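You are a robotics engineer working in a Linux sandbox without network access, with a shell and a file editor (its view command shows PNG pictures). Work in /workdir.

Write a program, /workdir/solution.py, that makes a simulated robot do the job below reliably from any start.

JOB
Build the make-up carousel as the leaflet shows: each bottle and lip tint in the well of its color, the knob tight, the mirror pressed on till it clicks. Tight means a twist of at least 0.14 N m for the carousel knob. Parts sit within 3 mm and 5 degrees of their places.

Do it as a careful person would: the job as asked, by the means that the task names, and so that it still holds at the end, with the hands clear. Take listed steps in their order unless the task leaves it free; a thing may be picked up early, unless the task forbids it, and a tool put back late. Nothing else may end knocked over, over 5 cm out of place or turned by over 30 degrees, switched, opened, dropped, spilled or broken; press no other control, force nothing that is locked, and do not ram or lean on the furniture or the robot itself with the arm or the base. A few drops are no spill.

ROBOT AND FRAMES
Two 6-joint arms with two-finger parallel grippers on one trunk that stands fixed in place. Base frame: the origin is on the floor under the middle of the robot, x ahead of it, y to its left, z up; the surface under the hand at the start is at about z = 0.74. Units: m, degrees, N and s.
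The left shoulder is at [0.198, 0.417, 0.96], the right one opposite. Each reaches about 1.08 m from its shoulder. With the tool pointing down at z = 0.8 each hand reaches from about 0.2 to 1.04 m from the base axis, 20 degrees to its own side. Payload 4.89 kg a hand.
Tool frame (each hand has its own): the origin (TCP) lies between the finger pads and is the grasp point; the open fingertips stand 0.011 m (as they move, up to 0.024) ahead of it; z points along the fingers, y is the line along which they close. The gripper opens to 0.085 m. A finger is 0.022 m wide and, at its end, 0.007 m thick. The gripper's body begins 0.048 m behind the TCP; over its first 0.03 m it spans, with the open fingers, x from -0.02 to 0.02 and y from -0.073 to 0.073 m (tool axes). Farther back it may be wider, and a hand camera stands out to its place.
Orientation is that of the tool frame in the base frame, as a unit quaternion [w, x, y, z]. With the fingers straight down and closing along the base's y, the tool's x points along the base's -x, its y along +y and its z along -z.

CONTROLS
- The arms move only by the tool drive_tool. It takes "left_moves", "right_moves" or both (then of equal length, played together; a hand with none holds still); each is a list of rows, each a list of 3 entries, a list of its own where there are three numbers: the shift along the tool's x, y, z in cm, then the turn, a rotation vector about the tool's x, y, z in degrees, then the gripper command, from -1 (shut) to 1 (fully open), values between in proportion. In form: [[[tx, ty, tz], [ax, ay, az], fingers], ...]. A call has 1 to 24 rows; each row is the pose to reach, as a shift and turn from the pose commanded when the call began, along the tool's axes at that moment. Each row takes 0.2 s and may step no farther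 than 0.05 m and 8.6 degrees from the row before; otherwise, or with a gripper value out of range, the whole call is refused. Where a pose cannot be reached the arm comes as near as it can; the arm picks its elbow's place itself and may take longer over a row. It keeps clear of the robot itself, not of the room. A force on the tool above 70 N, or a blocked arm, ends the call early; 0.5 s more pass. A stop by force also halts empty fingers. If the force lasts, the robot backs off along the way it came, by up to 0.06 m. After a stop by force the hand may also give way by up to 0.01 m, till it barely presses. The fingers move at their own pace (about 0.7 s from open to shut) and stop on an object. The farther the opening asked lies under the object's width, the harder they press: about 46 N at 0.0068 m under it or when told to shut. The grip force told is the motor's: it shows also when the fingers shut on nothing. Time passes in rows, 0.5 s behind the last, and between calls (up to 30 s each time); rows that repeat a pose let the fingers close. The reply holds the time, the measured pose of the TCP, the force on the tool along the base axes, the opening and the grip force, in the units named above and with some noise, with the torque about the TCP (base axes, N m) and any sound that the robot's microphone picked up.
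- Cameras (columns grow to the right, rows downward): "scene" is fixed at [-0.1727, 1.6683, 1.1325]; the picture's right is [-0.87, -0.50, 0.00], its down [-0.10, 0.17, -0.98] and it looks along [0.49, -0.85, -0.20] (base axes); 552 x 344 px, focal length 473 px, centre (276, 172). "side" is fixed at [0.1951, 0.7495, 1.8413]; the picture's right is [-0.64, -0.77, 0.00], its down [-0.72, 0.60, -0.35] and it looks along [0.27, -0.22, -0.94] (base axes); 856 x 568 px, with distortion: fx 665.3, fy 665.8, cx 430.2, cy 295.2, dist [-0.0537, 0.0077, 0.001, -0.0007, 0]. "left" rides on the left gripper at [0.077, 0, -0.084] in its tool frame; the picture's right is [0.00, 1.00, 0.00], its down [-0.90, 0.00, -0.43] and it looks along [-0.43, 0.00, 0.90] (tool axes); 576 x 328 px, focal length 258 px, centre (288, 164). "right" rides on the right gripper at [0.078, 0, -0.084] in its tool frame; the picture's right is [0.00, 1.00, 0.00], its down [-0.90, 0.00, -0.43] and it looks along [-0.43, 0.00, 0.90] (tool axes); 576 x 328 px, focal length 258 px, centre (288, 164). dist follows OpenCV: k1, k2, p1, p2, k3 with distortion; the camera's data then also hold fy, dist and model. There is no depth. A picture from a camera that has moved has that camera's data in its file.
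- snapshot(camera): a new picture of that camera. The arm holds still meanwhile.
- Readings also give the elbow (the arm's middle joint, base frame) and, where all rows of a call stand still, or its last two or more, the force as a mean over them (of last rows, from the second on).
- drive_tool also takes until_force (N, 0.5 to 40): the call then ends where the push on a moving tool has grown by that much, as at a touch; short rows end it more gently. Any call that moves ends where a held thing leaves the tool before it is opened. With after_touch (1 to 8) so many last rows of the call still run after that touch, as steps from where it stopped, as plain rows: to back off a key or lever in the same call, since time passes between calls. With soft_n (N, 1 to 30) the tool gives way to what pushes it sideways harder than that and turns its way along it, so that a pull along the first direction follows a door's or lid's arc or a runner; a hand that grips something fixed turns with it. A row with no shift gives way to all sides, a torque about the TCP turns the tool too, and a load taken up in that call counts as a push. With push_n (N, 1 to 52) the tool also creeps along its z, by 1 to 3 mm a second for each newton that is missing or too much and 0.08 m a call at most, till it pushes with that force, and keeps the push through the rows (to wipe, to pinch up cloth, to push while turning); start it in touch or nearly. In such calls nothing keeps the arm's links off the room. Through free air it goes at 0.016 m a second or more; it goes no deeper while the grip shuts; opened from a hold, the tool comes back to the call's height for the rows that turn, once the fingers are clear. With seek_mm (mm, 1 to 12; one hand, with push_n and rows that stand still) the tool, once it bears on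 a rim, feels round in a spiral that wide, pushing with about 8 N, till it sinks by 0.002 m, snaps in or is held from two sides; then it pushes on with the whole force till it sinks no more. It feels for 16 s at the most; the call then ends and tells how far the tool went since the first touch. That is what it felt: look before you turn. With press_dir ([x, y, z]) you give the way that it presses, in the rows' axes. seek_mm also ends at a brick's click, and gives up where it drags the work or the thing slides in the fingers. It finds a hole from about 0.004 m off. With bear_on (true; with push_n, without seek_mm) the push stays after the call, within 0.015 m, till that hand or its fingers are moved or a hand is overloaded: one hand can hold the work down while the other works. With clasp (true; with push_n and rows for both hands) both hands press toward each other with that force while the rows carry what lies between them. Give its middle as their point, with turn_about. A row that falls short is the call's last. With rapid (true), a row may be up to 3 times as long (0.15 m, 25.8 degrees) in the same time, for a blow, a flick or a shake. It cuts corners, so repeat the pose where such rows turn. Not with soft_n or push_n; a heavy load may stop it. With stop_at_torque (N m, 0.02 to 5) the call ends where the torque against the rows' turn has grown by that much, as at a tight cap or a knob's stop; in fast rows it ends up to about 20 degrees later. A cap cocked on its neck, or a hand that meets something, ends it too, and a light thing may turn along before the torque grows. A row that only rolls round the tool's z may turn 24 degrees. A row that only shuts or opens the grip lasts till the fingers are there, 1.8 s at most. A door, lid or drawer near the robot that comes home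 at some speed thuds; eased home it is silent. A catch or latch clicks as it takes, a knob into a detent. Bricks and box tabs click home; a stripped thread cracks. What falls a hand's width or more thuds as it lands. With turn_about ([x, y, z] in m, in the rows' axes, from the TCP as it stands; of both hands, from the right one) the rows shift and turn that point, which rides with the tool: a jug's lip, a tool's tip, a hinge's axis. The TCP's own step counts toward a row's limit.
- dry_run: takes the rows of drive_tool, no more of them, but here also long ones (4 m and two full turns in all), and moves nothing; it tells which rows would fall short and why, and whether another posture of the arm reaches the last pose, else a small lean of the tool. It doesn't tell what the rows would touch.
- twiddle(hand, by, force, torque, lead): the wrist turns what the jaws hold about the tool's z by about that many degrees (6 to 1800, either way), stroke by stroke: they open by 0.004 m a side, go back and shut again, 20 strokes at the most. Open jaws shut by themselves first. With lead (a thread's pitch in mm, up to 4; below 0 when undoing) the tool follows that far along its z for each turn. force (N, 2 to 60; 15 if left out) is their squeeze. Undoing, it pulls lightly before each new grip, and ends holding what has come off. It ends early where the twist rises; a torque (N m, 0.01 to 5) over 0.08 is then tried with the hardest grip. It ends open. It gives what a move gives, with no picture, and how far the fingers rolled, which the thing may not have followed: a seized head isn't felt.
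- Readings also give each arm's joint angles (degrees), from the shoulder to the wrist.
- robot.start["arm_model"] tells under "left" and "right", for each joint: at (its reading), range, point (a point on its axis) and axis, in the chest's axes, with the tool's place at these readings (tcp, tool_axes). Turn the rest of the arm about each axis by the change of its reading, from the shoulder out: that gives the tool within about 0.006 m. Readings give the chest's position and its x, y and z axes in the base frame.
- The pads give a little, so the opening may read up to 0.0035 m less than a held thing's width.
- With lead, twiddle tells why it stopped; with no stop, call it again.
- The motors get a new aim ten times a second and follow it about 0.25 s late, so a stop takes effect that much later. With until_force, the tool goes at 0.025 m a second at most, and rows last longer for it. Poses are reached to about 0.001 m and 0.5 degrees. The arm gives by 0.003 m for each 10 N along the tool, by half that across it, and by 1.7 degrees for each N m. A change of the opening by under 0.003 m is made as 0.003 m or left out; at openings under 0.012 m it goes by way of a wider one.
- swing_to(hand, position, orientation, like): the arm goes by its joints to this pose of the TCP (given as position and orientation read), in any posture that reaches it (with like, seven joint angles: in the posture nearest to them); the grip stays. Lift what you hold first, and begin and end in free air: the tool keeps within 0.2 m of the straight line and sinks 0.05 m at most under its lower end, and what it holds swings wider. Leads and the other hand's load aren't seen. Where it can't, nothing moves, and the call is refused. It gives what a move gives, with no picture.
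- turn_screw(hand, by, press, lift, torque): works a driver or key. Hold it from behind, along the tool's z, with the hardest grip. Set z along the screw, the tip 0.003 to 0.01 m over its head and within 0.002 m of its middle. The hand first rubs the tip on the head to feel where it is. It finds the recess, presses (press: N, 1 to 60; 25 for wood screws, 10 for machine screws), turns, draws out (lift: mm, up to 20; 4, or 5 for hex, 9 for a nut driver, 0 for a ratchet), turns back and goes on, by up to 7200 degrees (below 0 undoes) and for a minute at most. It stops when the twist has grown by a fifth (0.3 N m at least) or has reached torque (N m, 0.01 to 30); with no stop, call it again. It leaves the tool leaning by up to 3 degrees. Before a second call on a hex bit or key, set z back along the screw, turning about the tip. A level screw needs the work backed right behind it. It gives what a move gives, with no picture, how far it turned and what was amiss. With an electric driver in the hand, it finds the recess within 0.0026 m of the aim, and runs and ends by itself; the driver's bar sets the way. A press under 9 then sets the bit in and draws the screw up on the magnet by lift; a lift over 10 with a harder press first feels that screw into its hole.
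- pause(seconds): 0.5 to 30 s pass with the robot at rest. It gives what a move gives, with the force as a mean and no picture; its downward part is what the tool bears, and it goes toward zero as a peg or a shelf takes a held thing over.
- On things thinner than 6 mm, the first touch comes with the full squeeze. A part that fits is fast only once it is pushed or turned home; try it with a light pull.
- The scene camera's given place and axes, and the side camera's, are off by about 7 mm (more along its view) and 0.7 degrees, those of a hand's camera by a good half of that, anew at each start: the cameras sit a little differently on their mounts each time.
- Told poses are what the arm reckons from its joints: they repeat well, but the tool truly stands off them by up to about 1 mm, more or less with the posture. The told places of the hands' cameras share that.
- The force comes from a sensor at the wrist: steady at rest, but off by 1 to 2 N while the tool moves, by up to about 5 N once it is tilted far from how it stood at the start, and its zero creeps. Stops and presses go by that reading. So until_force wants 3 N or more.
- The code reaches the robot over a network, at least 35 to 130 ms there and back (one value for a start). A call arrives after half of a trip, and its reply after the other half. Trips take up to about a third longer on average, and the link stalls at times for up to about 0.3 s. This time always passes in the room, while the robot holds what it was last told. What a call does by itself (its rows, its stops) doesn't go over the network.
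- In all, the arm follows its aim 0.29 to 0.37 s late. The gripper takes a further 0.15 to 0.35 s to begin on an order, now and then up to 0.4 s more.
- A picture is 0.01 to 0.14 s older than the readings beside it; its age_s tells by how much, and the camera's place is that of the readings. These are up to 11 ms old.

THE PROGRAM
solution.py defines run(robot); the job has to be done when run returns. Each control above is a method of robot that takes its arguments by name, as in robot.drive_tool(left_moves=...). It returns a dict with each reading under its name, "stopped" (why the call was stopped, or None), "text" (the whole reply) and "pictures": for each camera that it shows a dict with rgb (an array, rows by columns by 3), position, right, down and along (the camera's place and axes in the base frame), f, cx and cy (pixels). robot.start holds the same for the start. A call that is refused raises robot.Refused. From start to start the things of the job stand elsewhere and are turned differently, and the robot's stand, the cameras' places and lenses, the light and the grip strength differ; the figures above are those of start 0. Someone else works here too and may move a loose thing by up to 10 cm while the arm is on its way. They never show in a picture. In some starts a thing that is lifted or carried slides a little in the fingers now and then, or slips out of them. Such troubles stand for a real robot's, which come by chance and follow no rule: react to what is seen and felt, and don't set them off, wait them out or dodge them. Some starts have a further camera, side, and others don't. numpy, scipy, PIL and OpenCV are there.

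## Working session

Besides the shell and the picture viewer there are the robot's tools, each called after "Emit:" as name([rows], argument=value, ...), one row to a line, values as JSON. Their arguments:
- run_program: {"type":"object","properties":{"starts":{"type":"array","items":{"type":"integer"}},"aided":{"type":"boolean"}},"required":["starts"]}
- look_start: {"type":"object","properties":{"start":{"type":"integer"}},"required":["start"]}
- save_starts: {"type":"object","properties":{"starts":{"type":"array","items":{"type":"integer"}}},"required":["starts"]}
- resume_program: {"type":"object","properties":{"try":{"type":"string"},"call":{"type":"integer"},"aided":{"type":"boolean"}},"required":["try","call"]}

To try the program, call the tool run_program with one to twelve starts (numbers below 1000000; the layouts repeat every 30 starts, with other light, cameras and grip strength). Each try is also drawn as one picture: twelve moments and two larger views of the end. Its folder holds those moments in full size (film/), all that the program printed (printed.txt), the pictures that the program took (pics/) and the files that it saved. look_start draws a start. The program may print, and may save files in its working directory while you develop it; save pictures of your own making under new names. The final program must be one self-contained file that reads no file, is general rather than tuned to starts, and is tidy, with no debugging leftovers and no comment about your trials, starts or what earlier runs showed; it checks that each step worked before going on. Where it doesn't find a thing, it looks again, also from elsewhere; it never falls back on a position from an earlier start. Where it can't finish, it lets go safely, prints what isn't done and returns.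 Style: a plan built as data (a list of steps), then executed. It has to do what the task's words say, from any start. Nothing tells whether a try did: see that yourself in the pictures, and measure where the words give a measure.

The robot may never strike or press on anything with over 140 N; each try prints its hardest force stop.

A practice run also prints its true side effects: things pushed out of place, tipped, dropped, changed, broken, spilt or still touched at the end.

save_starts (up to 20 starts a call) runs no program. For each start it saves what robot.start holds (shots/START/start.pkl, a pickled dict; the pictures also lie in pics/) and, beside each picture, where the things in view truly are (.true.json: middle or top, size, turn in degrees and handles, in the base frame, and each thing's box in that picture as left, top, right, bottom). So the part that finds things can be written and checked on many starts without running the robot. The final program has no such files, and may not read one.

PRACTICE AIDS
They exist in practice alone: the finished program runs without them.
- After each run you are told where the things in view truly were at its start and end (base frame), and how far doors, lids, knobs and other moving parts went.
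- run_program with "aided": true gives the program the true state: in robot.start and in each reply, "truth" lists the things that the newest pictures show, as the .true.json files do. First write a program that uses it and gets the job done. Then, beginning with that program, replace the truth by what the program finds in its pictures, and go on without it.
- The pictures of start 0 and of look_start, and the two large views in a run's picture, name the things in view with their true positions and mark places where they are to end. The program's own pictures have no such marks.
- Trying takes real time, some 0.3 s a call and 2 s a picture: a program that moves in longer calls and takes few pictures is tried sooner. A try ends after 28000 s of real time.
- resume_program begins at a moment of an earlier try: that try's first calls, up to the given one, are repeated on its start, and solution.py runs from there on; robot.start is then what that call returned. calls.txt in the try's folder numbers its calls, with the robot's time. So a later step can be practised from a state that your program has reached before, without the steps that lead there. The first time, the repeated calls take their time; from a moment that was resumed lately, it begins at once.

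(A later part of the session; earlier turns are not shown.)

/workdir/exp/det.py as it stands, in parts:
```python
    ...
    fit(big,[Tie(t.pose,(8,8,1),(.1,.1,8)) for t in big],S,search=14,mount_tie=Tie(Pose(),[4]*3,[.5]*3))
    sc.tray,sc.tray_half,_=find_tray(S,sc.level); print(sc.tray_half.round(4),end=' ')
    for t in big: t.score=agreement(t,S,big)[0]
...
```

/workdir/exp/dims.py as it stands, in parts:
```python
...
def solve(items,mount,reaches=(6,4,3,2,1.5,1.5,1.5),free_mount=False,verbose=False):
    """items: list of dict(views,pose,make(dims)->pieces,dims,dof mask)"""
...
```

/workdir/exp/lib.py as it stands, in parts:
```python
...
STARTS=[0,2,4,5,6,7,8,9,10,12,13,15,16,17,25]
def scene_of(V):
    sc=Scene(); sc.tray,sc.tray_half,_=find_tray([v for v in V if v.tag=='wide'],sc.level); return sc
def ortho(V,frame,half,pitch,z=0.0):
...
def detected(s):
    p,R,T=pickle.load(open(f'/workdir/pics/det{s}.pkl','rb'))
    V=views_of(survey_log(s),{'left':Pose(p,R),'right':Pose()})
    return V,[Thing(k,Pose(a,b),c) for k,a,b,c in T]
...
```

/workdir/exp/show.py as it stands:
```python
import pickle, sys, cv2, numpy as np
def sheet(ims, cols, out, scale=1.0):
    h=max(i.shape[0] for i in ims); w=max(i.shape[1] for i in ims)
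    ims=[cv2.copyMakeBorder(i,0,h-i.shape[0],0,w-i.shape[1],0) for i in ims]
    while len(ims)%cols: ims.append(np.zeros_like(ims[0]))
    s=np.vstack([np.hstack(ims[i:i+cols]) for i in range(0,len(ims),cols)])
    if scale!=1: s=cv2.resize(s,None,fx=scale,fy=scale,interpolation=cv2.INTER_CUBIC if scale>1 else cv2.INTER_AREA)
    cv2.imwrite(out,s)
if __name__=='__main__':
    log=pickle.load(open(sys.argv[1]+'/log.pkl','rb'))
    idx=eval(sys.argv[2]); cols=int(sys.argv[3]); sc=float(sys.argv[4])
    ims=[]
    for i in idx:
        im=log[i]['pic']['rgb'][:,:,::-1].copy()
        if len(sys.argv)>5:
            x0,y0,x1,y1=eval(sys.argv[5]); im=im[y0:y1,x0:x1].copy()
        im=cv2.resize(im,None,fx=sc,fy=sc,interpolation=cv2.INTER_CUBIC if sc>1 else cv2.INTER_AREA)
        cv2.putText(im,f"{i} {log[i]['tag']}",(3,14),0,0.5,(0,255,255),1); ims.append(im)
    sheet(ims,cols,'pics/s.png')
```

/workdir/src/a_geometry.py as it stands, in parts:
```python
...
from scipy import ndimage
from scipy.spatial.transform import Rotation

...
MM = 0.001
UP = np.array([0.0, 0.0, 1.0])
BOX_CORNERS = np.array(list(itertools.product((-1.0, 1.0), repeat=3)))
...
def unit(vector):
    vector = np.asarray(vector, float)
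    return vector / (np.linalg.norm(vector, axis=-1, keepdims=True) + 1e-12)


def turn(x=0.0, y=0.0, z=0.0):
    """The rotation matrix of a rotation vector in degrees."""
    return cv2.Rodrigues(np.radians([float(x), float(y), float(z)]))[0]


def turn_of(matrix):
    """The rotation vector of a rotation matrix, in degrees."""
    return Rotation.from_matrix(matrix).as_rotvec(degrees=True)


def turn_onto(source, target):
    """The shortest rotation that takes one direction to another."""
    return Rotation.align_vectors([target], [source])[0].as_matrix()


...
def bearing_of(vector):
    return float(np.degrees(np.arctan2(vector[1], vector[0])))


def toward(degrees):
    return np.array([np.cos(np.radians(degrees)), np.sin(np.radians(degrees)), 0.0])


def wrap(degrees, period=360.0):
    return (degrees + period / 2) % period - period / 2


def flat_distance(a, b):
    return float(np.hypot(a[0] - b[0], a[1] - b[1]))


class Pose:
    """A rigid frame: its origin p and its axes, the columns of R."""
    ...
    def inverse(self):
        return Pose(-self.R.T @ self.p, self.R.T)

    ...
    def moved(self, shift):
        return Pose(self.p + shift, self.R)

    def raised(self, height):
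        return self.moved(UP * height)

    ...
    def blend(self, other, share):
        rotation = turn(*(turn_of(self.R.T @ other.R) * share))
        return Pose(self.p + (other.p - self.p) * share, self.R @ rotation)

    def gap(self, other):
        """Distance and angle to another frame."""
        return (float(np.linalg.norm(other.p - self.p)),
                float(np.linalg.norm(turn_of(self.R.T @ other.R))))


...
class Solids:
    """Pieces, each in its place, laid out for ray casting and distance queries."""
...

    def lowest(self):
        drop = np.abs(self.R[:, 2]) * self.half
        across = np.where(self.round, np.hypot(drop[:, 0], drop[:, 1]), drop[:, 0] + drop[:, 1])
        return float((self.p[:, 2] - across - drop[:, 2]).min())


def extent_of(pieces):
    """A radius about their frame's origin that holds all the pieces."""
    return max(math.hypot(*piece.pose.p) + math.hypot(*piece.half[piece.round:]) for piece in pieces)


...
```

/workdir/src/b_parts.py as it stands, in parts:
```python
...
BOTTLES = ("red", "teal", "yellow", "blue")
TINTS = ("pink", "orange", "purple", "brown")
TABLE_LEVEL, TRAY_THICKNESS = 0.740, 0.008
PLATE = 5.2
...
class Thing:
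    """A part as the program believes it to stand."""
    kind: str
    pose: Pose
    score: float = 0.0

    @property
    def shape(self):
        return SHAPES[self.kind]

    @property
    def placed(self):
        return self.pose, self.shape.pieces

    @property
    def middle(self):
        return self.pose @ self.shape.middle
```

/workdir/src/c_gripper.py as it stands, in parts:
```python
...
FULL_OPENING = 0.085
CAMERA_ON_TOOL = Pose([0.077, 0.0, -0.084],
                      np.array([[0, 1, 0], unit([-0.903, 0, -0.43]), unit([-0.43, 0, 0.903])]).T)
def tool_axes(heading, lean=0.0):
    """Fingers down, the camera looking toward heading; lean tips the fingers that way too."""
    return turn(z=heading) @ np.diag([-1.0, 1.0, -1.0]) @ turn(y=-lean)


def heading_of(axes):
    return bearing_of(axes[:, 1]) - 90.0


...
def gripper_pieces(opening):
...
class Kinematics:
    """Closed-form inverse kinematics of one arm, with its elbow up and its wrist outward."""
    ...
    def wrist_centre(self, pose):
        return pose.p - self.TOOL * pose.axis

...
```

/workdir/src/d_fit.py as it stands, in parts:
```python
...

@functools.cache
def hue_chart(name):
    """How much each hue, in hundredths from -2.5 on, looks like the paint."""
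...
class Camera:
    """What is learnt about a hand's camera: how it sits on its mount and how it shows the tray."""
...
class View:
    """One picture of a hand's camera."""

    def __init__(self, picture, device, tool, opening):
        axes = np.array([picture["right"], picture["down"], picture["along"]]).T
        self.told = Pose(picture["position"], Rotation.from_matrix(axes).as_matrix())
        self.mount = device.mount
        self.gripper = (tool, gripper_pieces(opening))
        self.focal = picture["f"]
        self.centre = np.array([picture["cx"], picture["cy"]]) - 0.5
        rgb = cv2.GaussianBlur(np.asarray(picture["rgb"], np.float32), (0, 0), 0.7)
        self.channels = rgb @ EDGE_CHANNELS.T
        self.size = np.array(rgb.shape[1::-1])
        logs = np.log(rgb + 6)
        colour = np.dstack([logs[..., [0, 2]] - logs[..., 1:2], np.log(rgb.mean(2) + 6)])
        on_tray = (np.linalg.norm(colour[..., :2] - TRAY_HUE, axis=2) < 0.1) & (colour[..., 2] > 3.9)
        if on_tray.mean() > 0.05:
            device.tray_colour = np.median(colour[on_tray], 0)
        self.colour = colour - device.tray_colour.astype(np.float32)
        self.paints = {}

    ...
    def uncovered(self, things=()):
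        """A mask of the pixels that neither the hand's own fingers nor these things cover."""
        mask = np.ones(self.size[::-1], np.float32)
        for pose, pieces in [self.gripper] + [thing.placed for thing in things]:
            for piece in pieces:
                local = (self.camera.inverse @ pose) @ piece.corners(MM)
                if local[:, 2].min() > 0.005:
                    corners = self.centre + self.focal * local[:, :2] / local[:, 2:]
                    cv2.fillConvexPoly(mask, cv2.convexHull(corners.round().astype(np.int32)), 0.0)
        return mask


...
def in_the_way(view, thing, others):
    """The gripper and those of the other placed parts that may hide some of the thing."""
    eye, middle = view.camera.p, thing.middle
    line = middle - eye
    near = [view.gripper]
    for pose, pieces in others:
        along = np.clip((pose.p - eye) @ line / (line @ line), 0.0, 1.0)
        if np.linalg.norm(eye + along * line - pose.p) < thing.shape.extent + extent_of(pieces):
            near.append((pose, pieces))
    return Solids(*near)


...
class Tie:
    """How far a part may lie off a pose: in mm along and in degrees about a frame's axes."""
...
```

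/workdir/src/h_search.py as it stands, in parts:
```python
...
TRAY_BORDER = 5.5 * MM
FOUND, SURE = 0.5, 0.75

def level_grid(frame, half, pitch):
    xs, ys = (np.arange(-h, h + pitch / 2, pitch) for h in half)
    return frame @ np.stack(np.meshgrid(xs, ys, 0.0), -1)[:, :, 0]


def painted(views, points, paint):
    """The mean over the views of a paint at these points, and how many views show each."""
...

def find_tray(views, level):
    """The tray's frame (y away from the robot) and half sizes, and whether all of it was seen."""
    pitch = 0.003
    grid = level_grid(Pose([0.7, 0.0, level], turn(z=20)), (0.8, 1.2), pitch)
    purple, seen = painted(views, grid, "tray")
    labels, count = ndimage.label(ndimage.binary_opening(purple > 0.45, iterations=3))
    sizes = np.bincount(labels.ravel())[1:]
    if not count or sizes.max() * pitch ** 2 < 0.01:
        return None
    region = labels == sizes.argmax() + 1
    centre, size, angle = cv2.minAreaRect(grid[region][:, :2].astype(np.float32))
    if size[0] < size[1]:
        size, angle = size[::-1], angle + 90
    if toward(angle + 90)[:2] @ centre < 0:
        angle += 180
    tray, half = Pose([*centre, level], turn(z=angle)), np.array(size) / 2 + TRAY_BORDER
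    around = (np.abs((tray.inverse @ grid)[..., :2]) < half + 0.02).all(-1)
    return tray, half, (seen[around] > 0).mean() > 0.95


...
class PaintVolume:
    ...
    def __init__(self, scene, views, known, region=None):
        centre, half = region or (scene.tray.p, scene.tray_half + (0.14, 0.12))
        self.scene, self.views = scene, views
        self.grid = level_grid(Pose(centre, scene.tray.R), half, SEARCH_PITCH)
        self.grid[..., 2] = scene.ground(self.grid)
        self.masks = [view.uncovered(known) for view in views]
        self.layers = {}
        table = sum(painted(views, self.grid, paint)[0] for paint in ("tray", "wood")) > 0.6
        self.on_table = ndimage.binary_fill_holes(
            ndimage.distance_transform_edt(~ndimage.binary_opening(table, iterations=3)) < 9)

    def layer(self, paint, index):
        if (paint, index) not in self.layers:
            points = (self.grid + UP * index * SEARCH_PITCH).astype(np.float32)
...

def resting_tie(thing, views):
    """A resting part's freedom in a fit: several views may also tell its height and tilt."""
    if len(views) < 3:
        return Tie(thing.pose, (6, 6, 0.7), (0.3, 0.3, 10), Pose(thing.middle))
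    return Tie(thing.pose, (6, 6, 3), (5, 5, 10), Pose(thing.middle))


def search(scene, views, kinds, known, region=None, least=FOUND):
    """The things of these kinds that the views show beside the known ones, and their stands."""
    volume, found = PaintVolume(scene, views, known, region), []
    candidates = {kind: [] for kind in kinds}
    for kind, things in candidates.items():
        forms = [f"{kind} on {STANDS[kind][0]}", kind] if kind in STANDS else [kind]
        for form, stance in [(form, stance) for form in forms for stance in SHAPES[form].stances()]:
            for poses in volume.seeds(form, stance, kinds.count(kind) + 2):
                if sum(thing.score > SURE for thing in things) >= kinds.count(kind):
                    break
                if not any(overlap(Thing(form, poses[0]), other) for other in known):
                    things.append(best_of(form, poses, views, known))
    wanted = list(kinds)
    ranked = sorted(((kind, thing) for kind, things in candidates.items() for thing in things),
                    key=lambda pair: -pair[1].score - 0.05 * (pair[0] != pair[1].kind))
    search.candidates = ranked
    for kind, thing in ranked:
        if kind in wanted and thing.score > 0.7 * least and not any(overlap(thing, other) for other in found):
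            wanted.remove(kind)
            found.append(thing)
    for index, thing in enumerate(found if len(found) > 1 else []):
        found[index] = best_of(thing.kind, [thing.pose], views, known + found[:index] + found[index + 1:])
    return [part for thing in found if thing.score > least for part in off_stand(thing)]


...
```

```bash
cd /workdir
cat > src/f_scene.py <<'EOF'
# ---------------------------------------------------------------------------
# What the program knows of the table
# ---------------------------------------------------------------------------

LEAFLET_LENGTH, LEAFLET_LEAN = 0.32, 24.0


class Scene:
    def __init__(self):
        self.level = TABLE_LEVEL + TRAY_THICKNESS
        self.tray, self.tray_half = Pose(), np.zeros(2)
        self.tray_rim = self.leaflet = np.zeros((0, 3))
        self.things = []

    def set_tray(self, pose, half):
        self.tray, self.tray_half = pose, half
        corners = BOX_CORNERS[[0, 2, 6, 4, 0]] * [*half, 0]
        self.tray_rim = pose @ np.vstack([np.linspace(a, b, 160) for a, b in itertools.pairwise(corners)])

    def set_leaflet(self, left, right):
        """Covers the leaflet with points, given the ends of its lower edge."""
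        back = np.cross(UP, unit(right - left))
        slope = np.cos(np.radians(LEAFLET_LEAN)) * UP + np.sin(np.radians(LEAFLET_LEAN)) * back
        edge = np.linspace(left, right, 45) - 0.006 * back
        self.leaflet = np.vstack([edge + slope * rise for rise in np.arange(0, LEAFLET_LENGTH, 0.01)])

    def past_tray_edge(self, points):
        """How far outside the tray's outline the points lie; below zero on the tray."""
        return (np.abs((self.tray.inverse @ points)[..., :2]) - self.tray_half).max(-1)

    def ground(self, points):
        return self.level - TRAY_THICKNESS * (self.past_tray_edge(points) > 0)

    def besides(self, *things):
        return [thing for thing in self.things if thing not in things]

    def loose(self, kind=None):
        return [thing for thing in self.things
                if thing.host is None and thing.kind in KIT and kind in (None, thing.kind)]

    def one(self, kind):
        return next(thing for thing in self.things if thing.kind == kind)

    def missing(self):
        kinds = list(KIT)
        for thing in self.things:
            if thing.kind in kinds:
                kinds.remove(thing.kind)
        return kinds

    def riders(self, host):
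        """All that has been put on the host, and on that in turn."""
        return [rider for thing in self.things if thing.host is host for rider in [thing, *self.riders(thing)]]

    def relocate(self, thing, pose):
        change = pose @ thing.pose.inverse
        for each in [thing, *self.riders(thing)]:
            each.pose = change @ each.pose

    def obstacles(self, without=(), near=None):
        points = np.vstack([self.leaflet, self.tray_rim]
                           + [thing.pose @ thing.shape.cloud for thing in self.besides(*without)])
        return points if near is None else points[np.linalg.norm(points - near, axis=1) < 0.36]


def clearance(solids, frame, obstacles, within=0.02):
    """The least distance from solids, given in a frame, to obstacle points."""
    local = frame.inverse @ obstacles
    extent = (np.abs(solids.R) @ solids.half[..., None])[..., 0] + within
    low, high = solids.p - extent, solids.p + extent
    local = local[((local > low.min(0)) & (local < high.max(0))).all(1)]
    near = ((local > low[:, None]) & (local < high[:, None])).all(2).any(0)
    return float(solids.distance(local[near]).min(initial=within))


EOF
cat > src/g_hand.py <<'EOF'
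# ---------------------------------------------------------------------------
# Moving a hand
# ---------------------------------------------------------------------------

ROW_SHIFT, ROW_TURN, MAX_ROWS = 0.04, 8.0, 22
TRANSIT_HEIGHT = 0.076


class Setback(Exception):
    """An attempt that went wrong; the step may be tried again."""


def straight(start, goal, step=ROW_SHIFT):
    distance, angle = start.gap(goal)
    count = max(1, int(np.ceil(max(distance / step, angle / ROW_TURN))))
    return [start.blend(goal, (k + 1) / count) for k in range(count)]


def through(poses, step=ROW_SHIFT):
    """Rows along straight lines from the first pose through all the others."""
    return [row for a, b in itertools.pairwise(poses) if max(a.gap(b)) > 1e-6
            for row in straight(a, b, step)] or [poses[-1]]


class Hand:
    def __init__(self, robot, side, scene):
        self.robot, self.side, self.scene = robot, side, scene
        self.arm = Kinematics(robot.start, side)
        self.camera = Camera()
        self.partner = None
        self.asked = FULL_OPENING
        self.load, self.grip = None, None
        self.read(robot.start)
        outward = -self.arm.sense
        self.rest = Pose(self.arm.base + toward(42 * outward) * 0.44 + UP * 0.15, tool_axes(55 * outward))

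    def read(self, reply):
        w, x, y, z = reply[f"{self.side}_orientation"]
        self.pose = Pose(reply[f"{self.side}_position"], Rotation.from_quat([x, y, z, w]).as_matrix())
        self.opening = reply[f"{self.side}_width"]
        self.force = np.array(reply[f"{self.side}_contact_force"])
        self.torque = np.array(reply[f"{self.side}_ft_torque"])
        if self.load:
            self.load.pose = self.pose @ self.grip
        return reply

    def rows(self, path):
        jaws = float(np.clip(2 * self.asked / FULL_OPENING - 1, -1, 1))
        rows, last = [], np.zeros(3)
        for step in (self.pose.inverse @ pose for pose in path):
            rotation = turn_of(step.R)
            last = min(rotation, rotation - 360 * unit(rotation), key=lambda each: np.linalg.norm(each - last))
            rows.append([(step.p * 100).tolist(), last.tolist(), jaws])
        return {f"{self.side}_moves": rows}

    def drive(self, path, **options):
        """Plays the poses as rows and returns the last reply, which tells of any stop."""
        for first in range(0, len(path), MAX_ROWS):
            rows = path[first:first + MAX_ROWS]
            rows = straight(self.pose, rows[0], 0.048)[:-1] + rows
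            reply = self.read(self.robot.drive_tool(**self.rows(rows), **options))
            if reply["stopped"]:
                break
        return reply

    def follow(self, path):
        """Plays a path through free air."""
        reply = self.drive(path + path[-1:])
        distance, angle = self.pose.gap(path[-1])
        if reply["stopped"] or distance > 0.006 or angle > 2.5:
            raise Setback(f"the {self.side} arm fell short: {reply['stopped'] or 'out of reach'}")

    def move(self, *goals, step=ROW_SHIFT):
        self.follow(through([self.pose, *goals], step))

    def move_exactly(self, goal, step=ROW_SHIFT):
        for _ in range(3):
            self.move(goal, step=step)
            distance, angle = self.pose.gap(goal)
            if distance < 0.2 * MM and angle < 0.2:
                break

    def jaws(self, opening):
        self.asked = opening
        return self.drive([self.pose])

    def look(self):
        picture = self.robot.snapshot(camera=self.side)["pictures"][self.side]
        return View(picture, self.camera, self.pose, self.opening, self.load)

    def solids(self):
        """The gripper and its load in the tool frame."""
        load = [(self.grip, self.load.shape.pieces)] if self.load else []
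        return Solids((Pose(), gripper_pieces(self.opening)), *load)

    def can_take(self, pose):
        """Whether the arm reaches the pose and keeps off the table, the leaflet and the other arm."""
        solution = self.arm.solve(pose)
        if solution is None:
            return False
        joints = solution[1][3:]
        if joints[:, 2].min() < self.scene.level + 0.08:
            return False
        if np.linalg.norm(self.scene.leaflet[::7, None] - joints, axis=2).min(initial=1.0) < 0.085:
            return False
        resting = np.vstack([self.partner.rest.p, self.partner.rest.p + UP * self.arm.TOOL])
        return np.linalg.norm(np.vstack([joints, pose.p])[:, None] - resting, axis=2).min() > 0.24

    def swing(self, start, goal):
        """Rows that swing the wrist round the arm's base and roll the tool within its range."""
        ends = []
        for pose in (start, goal):
            wrist = self.arm.wrist_centre(pose) - self.arm.base
            radius, swing, heading = np.hypot(wrist[0], wrist[1]), bearing_of(wrist), heading_of(pose.R)
            middle = swing - self.arm.sense * np.degrees(np.arcsin(min(1, self.arm.OFFSET / radius)))
            ends.append([radius, swing, middle + wrap(heading - middle), pose.p[2]])
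        ends = np.array(ends)
        tilts = [Pose(R=turn(z=-end[2]) @ pose.R) for end, pose in zip(ends, (start, goal))]
        poses = []
        for share in np.linspace(0, 1, 81):
            radius, swing, heading, height = ends[0] + (ends[1] - ends[0]) * share
            axes = turn(z=heading) @ tilts[0].blend(tilts[1], share).R
            point = self.arm.base + toward(swing) * radius + self.arm.TOOL * axes[:, 2]
            poses.append(Pose([point[0], point[1], height], axes))
        rows = [start]
        for pose, after in itertools.pairwise(poses):
            distance, angle = rows[-1].gap(after)
            if distance > ROW_SHIFT or angle > ROW_TURN:
                rows.append(pose)
        return rows[1:] + [goal]

    def within_reach(self, pose):
        """The pose, drawn in toward the base as far as the arm needs."""
        inward = -toward(bearing_of(self.arm.wrist_centre(pose) - self.arm.base))
        for pull in np.arange(0.0, 0.2, 0.01):
            if self.arm.solve(pose.moved(inward * pull)):
                return pose.moved(inward * pull)
        return pose

    def route(self, goal, margin=0.012):
        """The lowest free way to the goal: up, across and down. None if there is none."""
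        solids, obstacles, ends = self.solids(), self.scene.obstacles([self.load]), (self.pose, goal)
        room = [min(margin, clearance(solids, end, obstacles) - MM) for end in ends]
        floor = self.scene.level + (TRANSIT_HEIGHT if flat_distance(self.pose.p, goal.p) > 0.03 else 0.003)

        def is_free(pose):
            needed = min(margin, *(free + 0.3 * pose.gap(end)[0] for free, end in zip(room, ends)))
            return (self.can_take(pose) and solids.lowest(pose) > floor
                    and clearance(solids, pose, obstacles) >= needed)

        for height in min(self.pose.p[2], goal.p[2]) + np.arange(0.0, 0.42, 0.02):
            a, b = (self.within_reach(end.raised(max(0.0, height - end.p[2]))) for end in ends)
            across = self.swing(a, b)
            fine = through([a, *across], 0.02)
            if all(map(is_free, [a, b] + fine[len(fine) // 2:] + fine[:len(fine) // 2])) and all(
                    clearance(solids, pose, obstacles) >= min(free, 0.004)
                    for leg, free in zip(([self.pose, a], [b, goal]), room) for pose in through(leg, 0.015)):
                return through([self.pose, a, *across, goal])
        return None

    def reaches(self, path):
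        """Asks the robot whether its own body is in the way."""
        picks = np.unique(np.linspace(0, len(path) - 1, 16).round().astype(int))
        try:
            reply = self.robot.dry_run(**self.rows([path[i] for i in picks]))
        except self.robot.Refused:
            return True
        return "fall short" not in reply["text"]

    def travel(self, goal, then=()):
        """Goes to the goal if there is a way, and one on from there through the further poses."""
        if goal is not self.rest:
            self.partner.park()
        path = self.route(goal)
        if path is None or not self.reaches(path + through([goal, *then])):
            return False
        self.follow(path)
        return True

    def park(self):
        if self.pose.gap(self.rest)[0] > 0.02 and not self.travel(self.rest):
            raise Setback(f"no way to park the {self.side} arm")

    def view(self, target, distance, heading, lean, spread=90):
        """A picture of the target, taken as nearly as can be from the direction asked, or None."""
        solids, obstacles = self.solids(), self.scene.obstacles([self.load], target)
        options = sorted(itertools.product(range(-spread, spread + 1, 15), range(-30, 46, 5)),
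                         key=lambda option: 0.3 * abs(option[0]) + abs(option[1] - lean))
        poses = (Pose(target, tool_axes(heading + side, tilt)) @ Pose(-(CAMERA_ON_TOOL @ (UP * distance)))
                 for side, tilt in options)
        free = (pose for pose in poses if self.can_take(pose) and clearance(solids, pose, obstacles) > 0.015
                and solids.lowest(pose) > self.scene.level + TRANSIT_HEIGHT)
        for pose in itertools.islice(free, 0, 30, 3):
            if self.travel(pose):
                return self.look()
        return None


EOF
python3 - <<'EOF'
s=open('src/a_geometry.py').read()
i=s.index('    def lowest(self)'); j=s.index('def extent_of')
s=s[:i]+'''    def lowest(self, frame=Pose()):
        """The height of the lowest point, with the pieces given in that frame."""
        drop = np.abs(frame.R[2] @ self.R) * self.half
        across = np.where(self.round, np.hypot(drop[:, 0], drop[:, 1]), drop[:, 0] + drop[:, 1])
        return float(((frame @ self.p)[:, 2] - across - drop[:, 2]).min())


'''+s[j:]
open('src/a_geometry.py','w').write(s)
s=open('src/b_parts.py').read()
s=s.replace('''    score: float = 0.0
''','''    score: float = 0.0
    host: "Thing" = None
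''')
s=s.replace('''TABLE_LEVEL,''','''KIT = ("foot", "bearing", "large tier", *["divider"] * 4, *[f"{colour} bottle" for colour in BOTTLES], "spacer",
       "small tier", "washer", "knob", *[f"{colour} tint" for colour in TINTS], "mirror")
TABLE_LEVEL,''',1)
open('src/b_parts.py','w').write(s)
s=open('src/d_fit.py').read()
s=s.replace("def __init__(self, picture, device, tool, opening):","def __init__(self, picture, device, tool, opening, load=None):")
s=s.replace("        self.gripper = (tool, gripper_pieces(opening))\n","        self.tool, self.load = tool, load\n        self.hand = [(tool, gripper_pieces(opening))] + ([load.placed] if load else [])\n")
s=s.replace("for pose, pieces in [self.gripper] + [thing.placed for thing in things]:","for pose, pieces in self.hand + [thing.placed for thing in things]:")
s=s.replace("    near = [view.gripper]\n","    near = view.hand[:1 if thing is view.load else 2]\n")
s=s.replace("neither the hand's own fingers nor these things cover","neither the hand, its load nor these things cover")
open('src/d_fit.py','w').write(s)
s=open('src/h_search.py').read()
i=s.index('    labels, count'); j=s.index('    centre, size, angle')
s=s[:i]+'''    region = largest_patch(purple > 0.45, 0.01 / pitch ** 2)
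    if region is None:
        return None
'''+s[j:]
s=s.replace('def find_tray(','''def largest_patch(mask, least):
    labels, count = ndimage.label(ndimage.binary_opening(mask, iterations=3))
    sizes = np.bincount(labels.ravel())[1:]
    return labels == sizes.argmax() + 1 if count and sizes.max() > least else None


def find_tray(''')
s=s.replace('''@functools.cache
def probes''','''def find_leaflet(scene, views):
    """The ends of the leaflet's lower edge; if it isn't seen, all the room behind the tray."""
    pitch, (half_length, half_depth) = 0.003, scene.tray_half
    behind = scene.tray @ Pose([0.0, half_depth + 0.14, -TRAY_THICKNESS])
    grid = level_grid(behind, (half_length + 0.1, 0.13), pitch)
    region = largest_patch(painted(views, grid, "marble")[0] > 0.6, 0.008 / pitch ** 2)
    if region is not None:
        hull = cv2.convexHull((behind.inverse @ grid[region])[:, :2].astype(np.float32))
        corners = np.pad(cv2.approxPolyDP(hull, 0.008, True)[:, 0], ((0, 0), (0, 1)))
        left, right = max(zip(corners, np.roll(corners, -1, 0)), key=lambda side: side[1][0] - side[0][0])
        if right[0] - left[0] > 0.3:
            return behind @ np.array([left + 0.02 * unit(left - right), right + 0.02 * unit(right - left)])
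    return behind @ np.array([[-half_length, -0.12, 0.0], [half_length, -0.12, 0.0]])


@functools.cache
def probes''')
s=s.replace('''            ndimage.distance_transform_edt(~ndimage.binary_opening(table, iterations=3)) < 9)
''','''            ndimage.distance_transform_edt(~ndimage.binary_opening(table, iterations=3)) < 9)
        if len(scene.leaflet):
            self.on_table &= KDTree(scene.leaflet[:, :2]).query(self.grid[..., :2])[0] > 0.012
''')
i=s.index('def resting_tie'); j=s.index('def search(')
s=s[:i]+'''def resting_tie(thing, views):
    """A resting part's freedom in a fit: several views may also tell its height and a lean."""
    if thing.pose.tilt < 2:
        upright = Pose(thing.pose.p, turn_onto(thing.pose.axis, UP) @ thing.pose.R)
        return Tie(upright, (6, 6, 3 if len(views) > 2 else 0.7), (0.05, 0.05, 10), Pose(thing.middle))
    if len(views) > 2:
        return Tie(thing.pose, (6, 6, 3), (5, 5, 10), Pose(thing.middle))
    return Tie(thing.pose, (6, 6, 0.7), (0.3, 0.3, 10), Pose(thing.middle))


'''+s[j:]
s=s.replace("kinds.count(kind) + 2)","kinds.count(kind) + 3)").replace("FOUND, SURE = 0.5, 0.75","FOUND, SURE = 0.48, 0.68")
open('src/h_search.py','w').write(s)
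s=open('src/a_geometry.py').read().replace('from scipy.spatial.transform','from scipy.spatial import KDTree\nfrom scipy.spatial.transform'); open('src/a_geometry.py','w').write(s)
s=open('exp/lib.py').read()
s=s.replace("sc=Scene(); sc.tray,sc.tray_half,_=find_tray([v for v in V if v.tag=='wide'],sc.level); return sc","sc=Scene(); sc.set_tray(*find_tray([v for v in V if v.cam=='left'],sc.level)[:2]); sc.set_leaflet(*find_leaflet(sc,[v for v in V if v.cam=='left'])); return sc")
open('exp/lib.py','w').write(s)
s=open('exp/det.py').read()
s=s.replace("sc.tray,sc.tray_half,_=find_tray(S,sc.level); print(sc.tray_half.round(4),end=' ')","sc=scene_of(V); print((sc.tray.inverse@sc.leaflet[[0,44]])[:,:2].round(2).ravel(),end=' ')")
open('exp/det.py','w').write(s)
EOF
export OMP_NUM_THREADS=1 OPENBLAS_NUM_THREADS=1; python3 exp/det.py "[12,15,4,13,0,2,5]" > /tmp/a & python3 exp/det.py "[7,6,8,16,9,10,17,25]"; wait; cat /tmp/a
```

```text
[-0.25  0.22  0.17  0.23] 7 5+35+2s MISS [] bearing 0.80/0.24 e1 t17; knob 0.66/0.43 e0 t24; mirror 0.58/0.27 e0 t99
[-0.2   0.22  0.18  0.2 ] 6 5+34+3s MISS [] brown tint 0.64/0.53 e0 t0; knob 0.64/0.36 e0 t18; mirror 0.59/0.22 e0 t98
[-0.4   0.17  0.4   0.17] 8 4+19+2s MISS [] 
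[-0.4   0.17  0.4   0.17] 16 5+29+1s MISS [] divider 0.74/0.00 e3 t0; divider 0.71/0.00 e3 t0; bearing 0.73/0.17 e1 t11; brown tint 0.59/0.11 e0 t0; knob 0.57/0.35 e0 t18
[-0.17  0.24  0.26  0.18] 9 5+20+3s MISS [] mirror 0.57/0.31 e0 t101
[-0.22  0.27  0.22  0.18] 10 5+36+2s MISS [] bearing 0.77/0.28 e1 t16
[-0.4   0.17  0.4   0.17] 17 5+20+3s MISS [] bearing 0.79/0.28 e1 t19; mirror 0.56/0.20 e0 t99
[-0.25  0.21  0.13  0.17] 25 5+23+2s MISS [] 
[-0.24  0.19  0.2   0.22] 12 5+34+3s MISS [] divider 0.72/0.00 e5 t0; divider 0.70/0.00 e4 t0; divider 0.71/0.00 e4 t0; divider 0.73/0.00 e5 t0; pink tint 0.77/0.00 e3 t0; yellow bottle 0.74/0.00 e3 t0; red bottle 0.58/0.17 e2 t0
[-0.22  0.19  0.22  0.27] 15 5+17+2s MISS [] 
[-0.18  0.18  0.24  0.27] 4 5+31+2s MISS [] knob 0.67/0.50 e0 t24
[-0.24  0.22  0.17  0.23] 13 5+36+2s MISS [] knob 0.66/0.29 e0 t27
[-0.4   0.17  0.4   0.17] 0 4+13+2s MISS [] 
[-0.19  0.18  0.25  0.2 ] 2 5+17+3s MISS [] mirror 0.58/0.21 e0 t102
[-0.1   0.18  0.24  0.24] 5 5+35+3s MISS [] 
```

```bash
cd /workdir && python3 - <<'EOF'
s=open('src/h_search.py').read()
s=s.replace('''    region = largest_patch(painted(views, grid, "marble")[0] > 0.6, 0.008 / pitch ** 2)
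''','''    white = ndimage.binary_closing(painted(views, grid, "steel")[0] > 0.55, iterations=3)
    region = largest_patch(white, 0.008 / pitch ** 2)
''')
open('src/h_search.py','w').write(s)
EOF
cat > exp/q.py <<'EOF'
from lib import *
C=pickle.load(open('pics/cal.pkl','rb'))
for s in STARTS:
    V,T=detected(s); sc=scene_of(V); e=(sc.tray.inverse@sc.leaflet[[0,44]])[:,:2]; m=[v for v in V if v.cam=='left'][0].mount
    print(s,e.round(2).ravel(),'%.2f'%np.linalg.norm(e[0]-e[1]),'dmount',((m.p-C[s][0])*1000).round(1),(turn_of(m.R)-turn_of(C[s][1])).round(2))
EOF
python3 exp/q.py
```

```text
0 [-0.27  0.19  0.17  0.19] 0.44 dmount [ 0.3  0.7 -0.7] [ 0.09 -0.02 -0.01]
2 [-0.19  0.18  0.23  0.2 ] 0.42 dmount [-0.  -0.6  0.3] [-0.06  0.03 -0.02]
4 [-0.19  0.18  0.25  0.27] 0.45 dmount [-0.2 -0.4  0.6] [-0.03  0.    0.01]
5 [-0.09  0.18  0.33  0.25] 0.43 dmount [-0.3  0.   0.2] [-0.01  0.07 -0.03]
6 [-0.2   0.21  0.23  0.2 ] 0.44 dmount [-0.1 -0.4  0.9] [-0.01  0.01  0.  ]
7 [-0.25  0.22  0.19  0.23] 0.44 dmount [-0.2  0.2 -0.3] [-0.02  0.03 -0.02]
8 [-0.14  0.19  0.3   0.23] 0.44 dmount [-0.1  0.1 -0.1] [-0.03  0.02  0.01]
9 [-0.17  0.23  0.26  0.18] 0.43 dmount [ 0.   0.2 -0.3] [-0.01 -0.   -0.  ]
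10 [-0.21  0.26  0.22  0.18] 0.44 dmount [ 0.1 -0.1  0.1] [-0.03 -0.01  0.01]
12 [-0.24  0.19  0.19  0.22] 0.43 dmount [ 0.3 -1.9  1.3] [-0.04  0.07 -0.03]
13 [-0.24  0.21  0.21  0.23] 0.44 dmount [-0.4  0.2 -0. ] [ 0.03  0.06 -0.02]
15 [-0.22  0.18  0.21  0.26] 0.44 dmount [ 0.  -0.2  0.5] [-0.02 -0.01  0.01]
16 [-0.18  0.26  0.24  0.18] 0.43 dmount [-0.1 -0.3  0.6] [-0.03  0.04 -0.  ]
17 [-0.15  0.2   0.27  0.22] 0.42 dmount [-0.4 -0.6  0.7] [ 0.    0.04 -0.02]
25 [-0.28  0.21  0.13  0.17] 0.42 dmount [-0.1 -0.1  0.2] [-0.05  0.   -0.  ]
```

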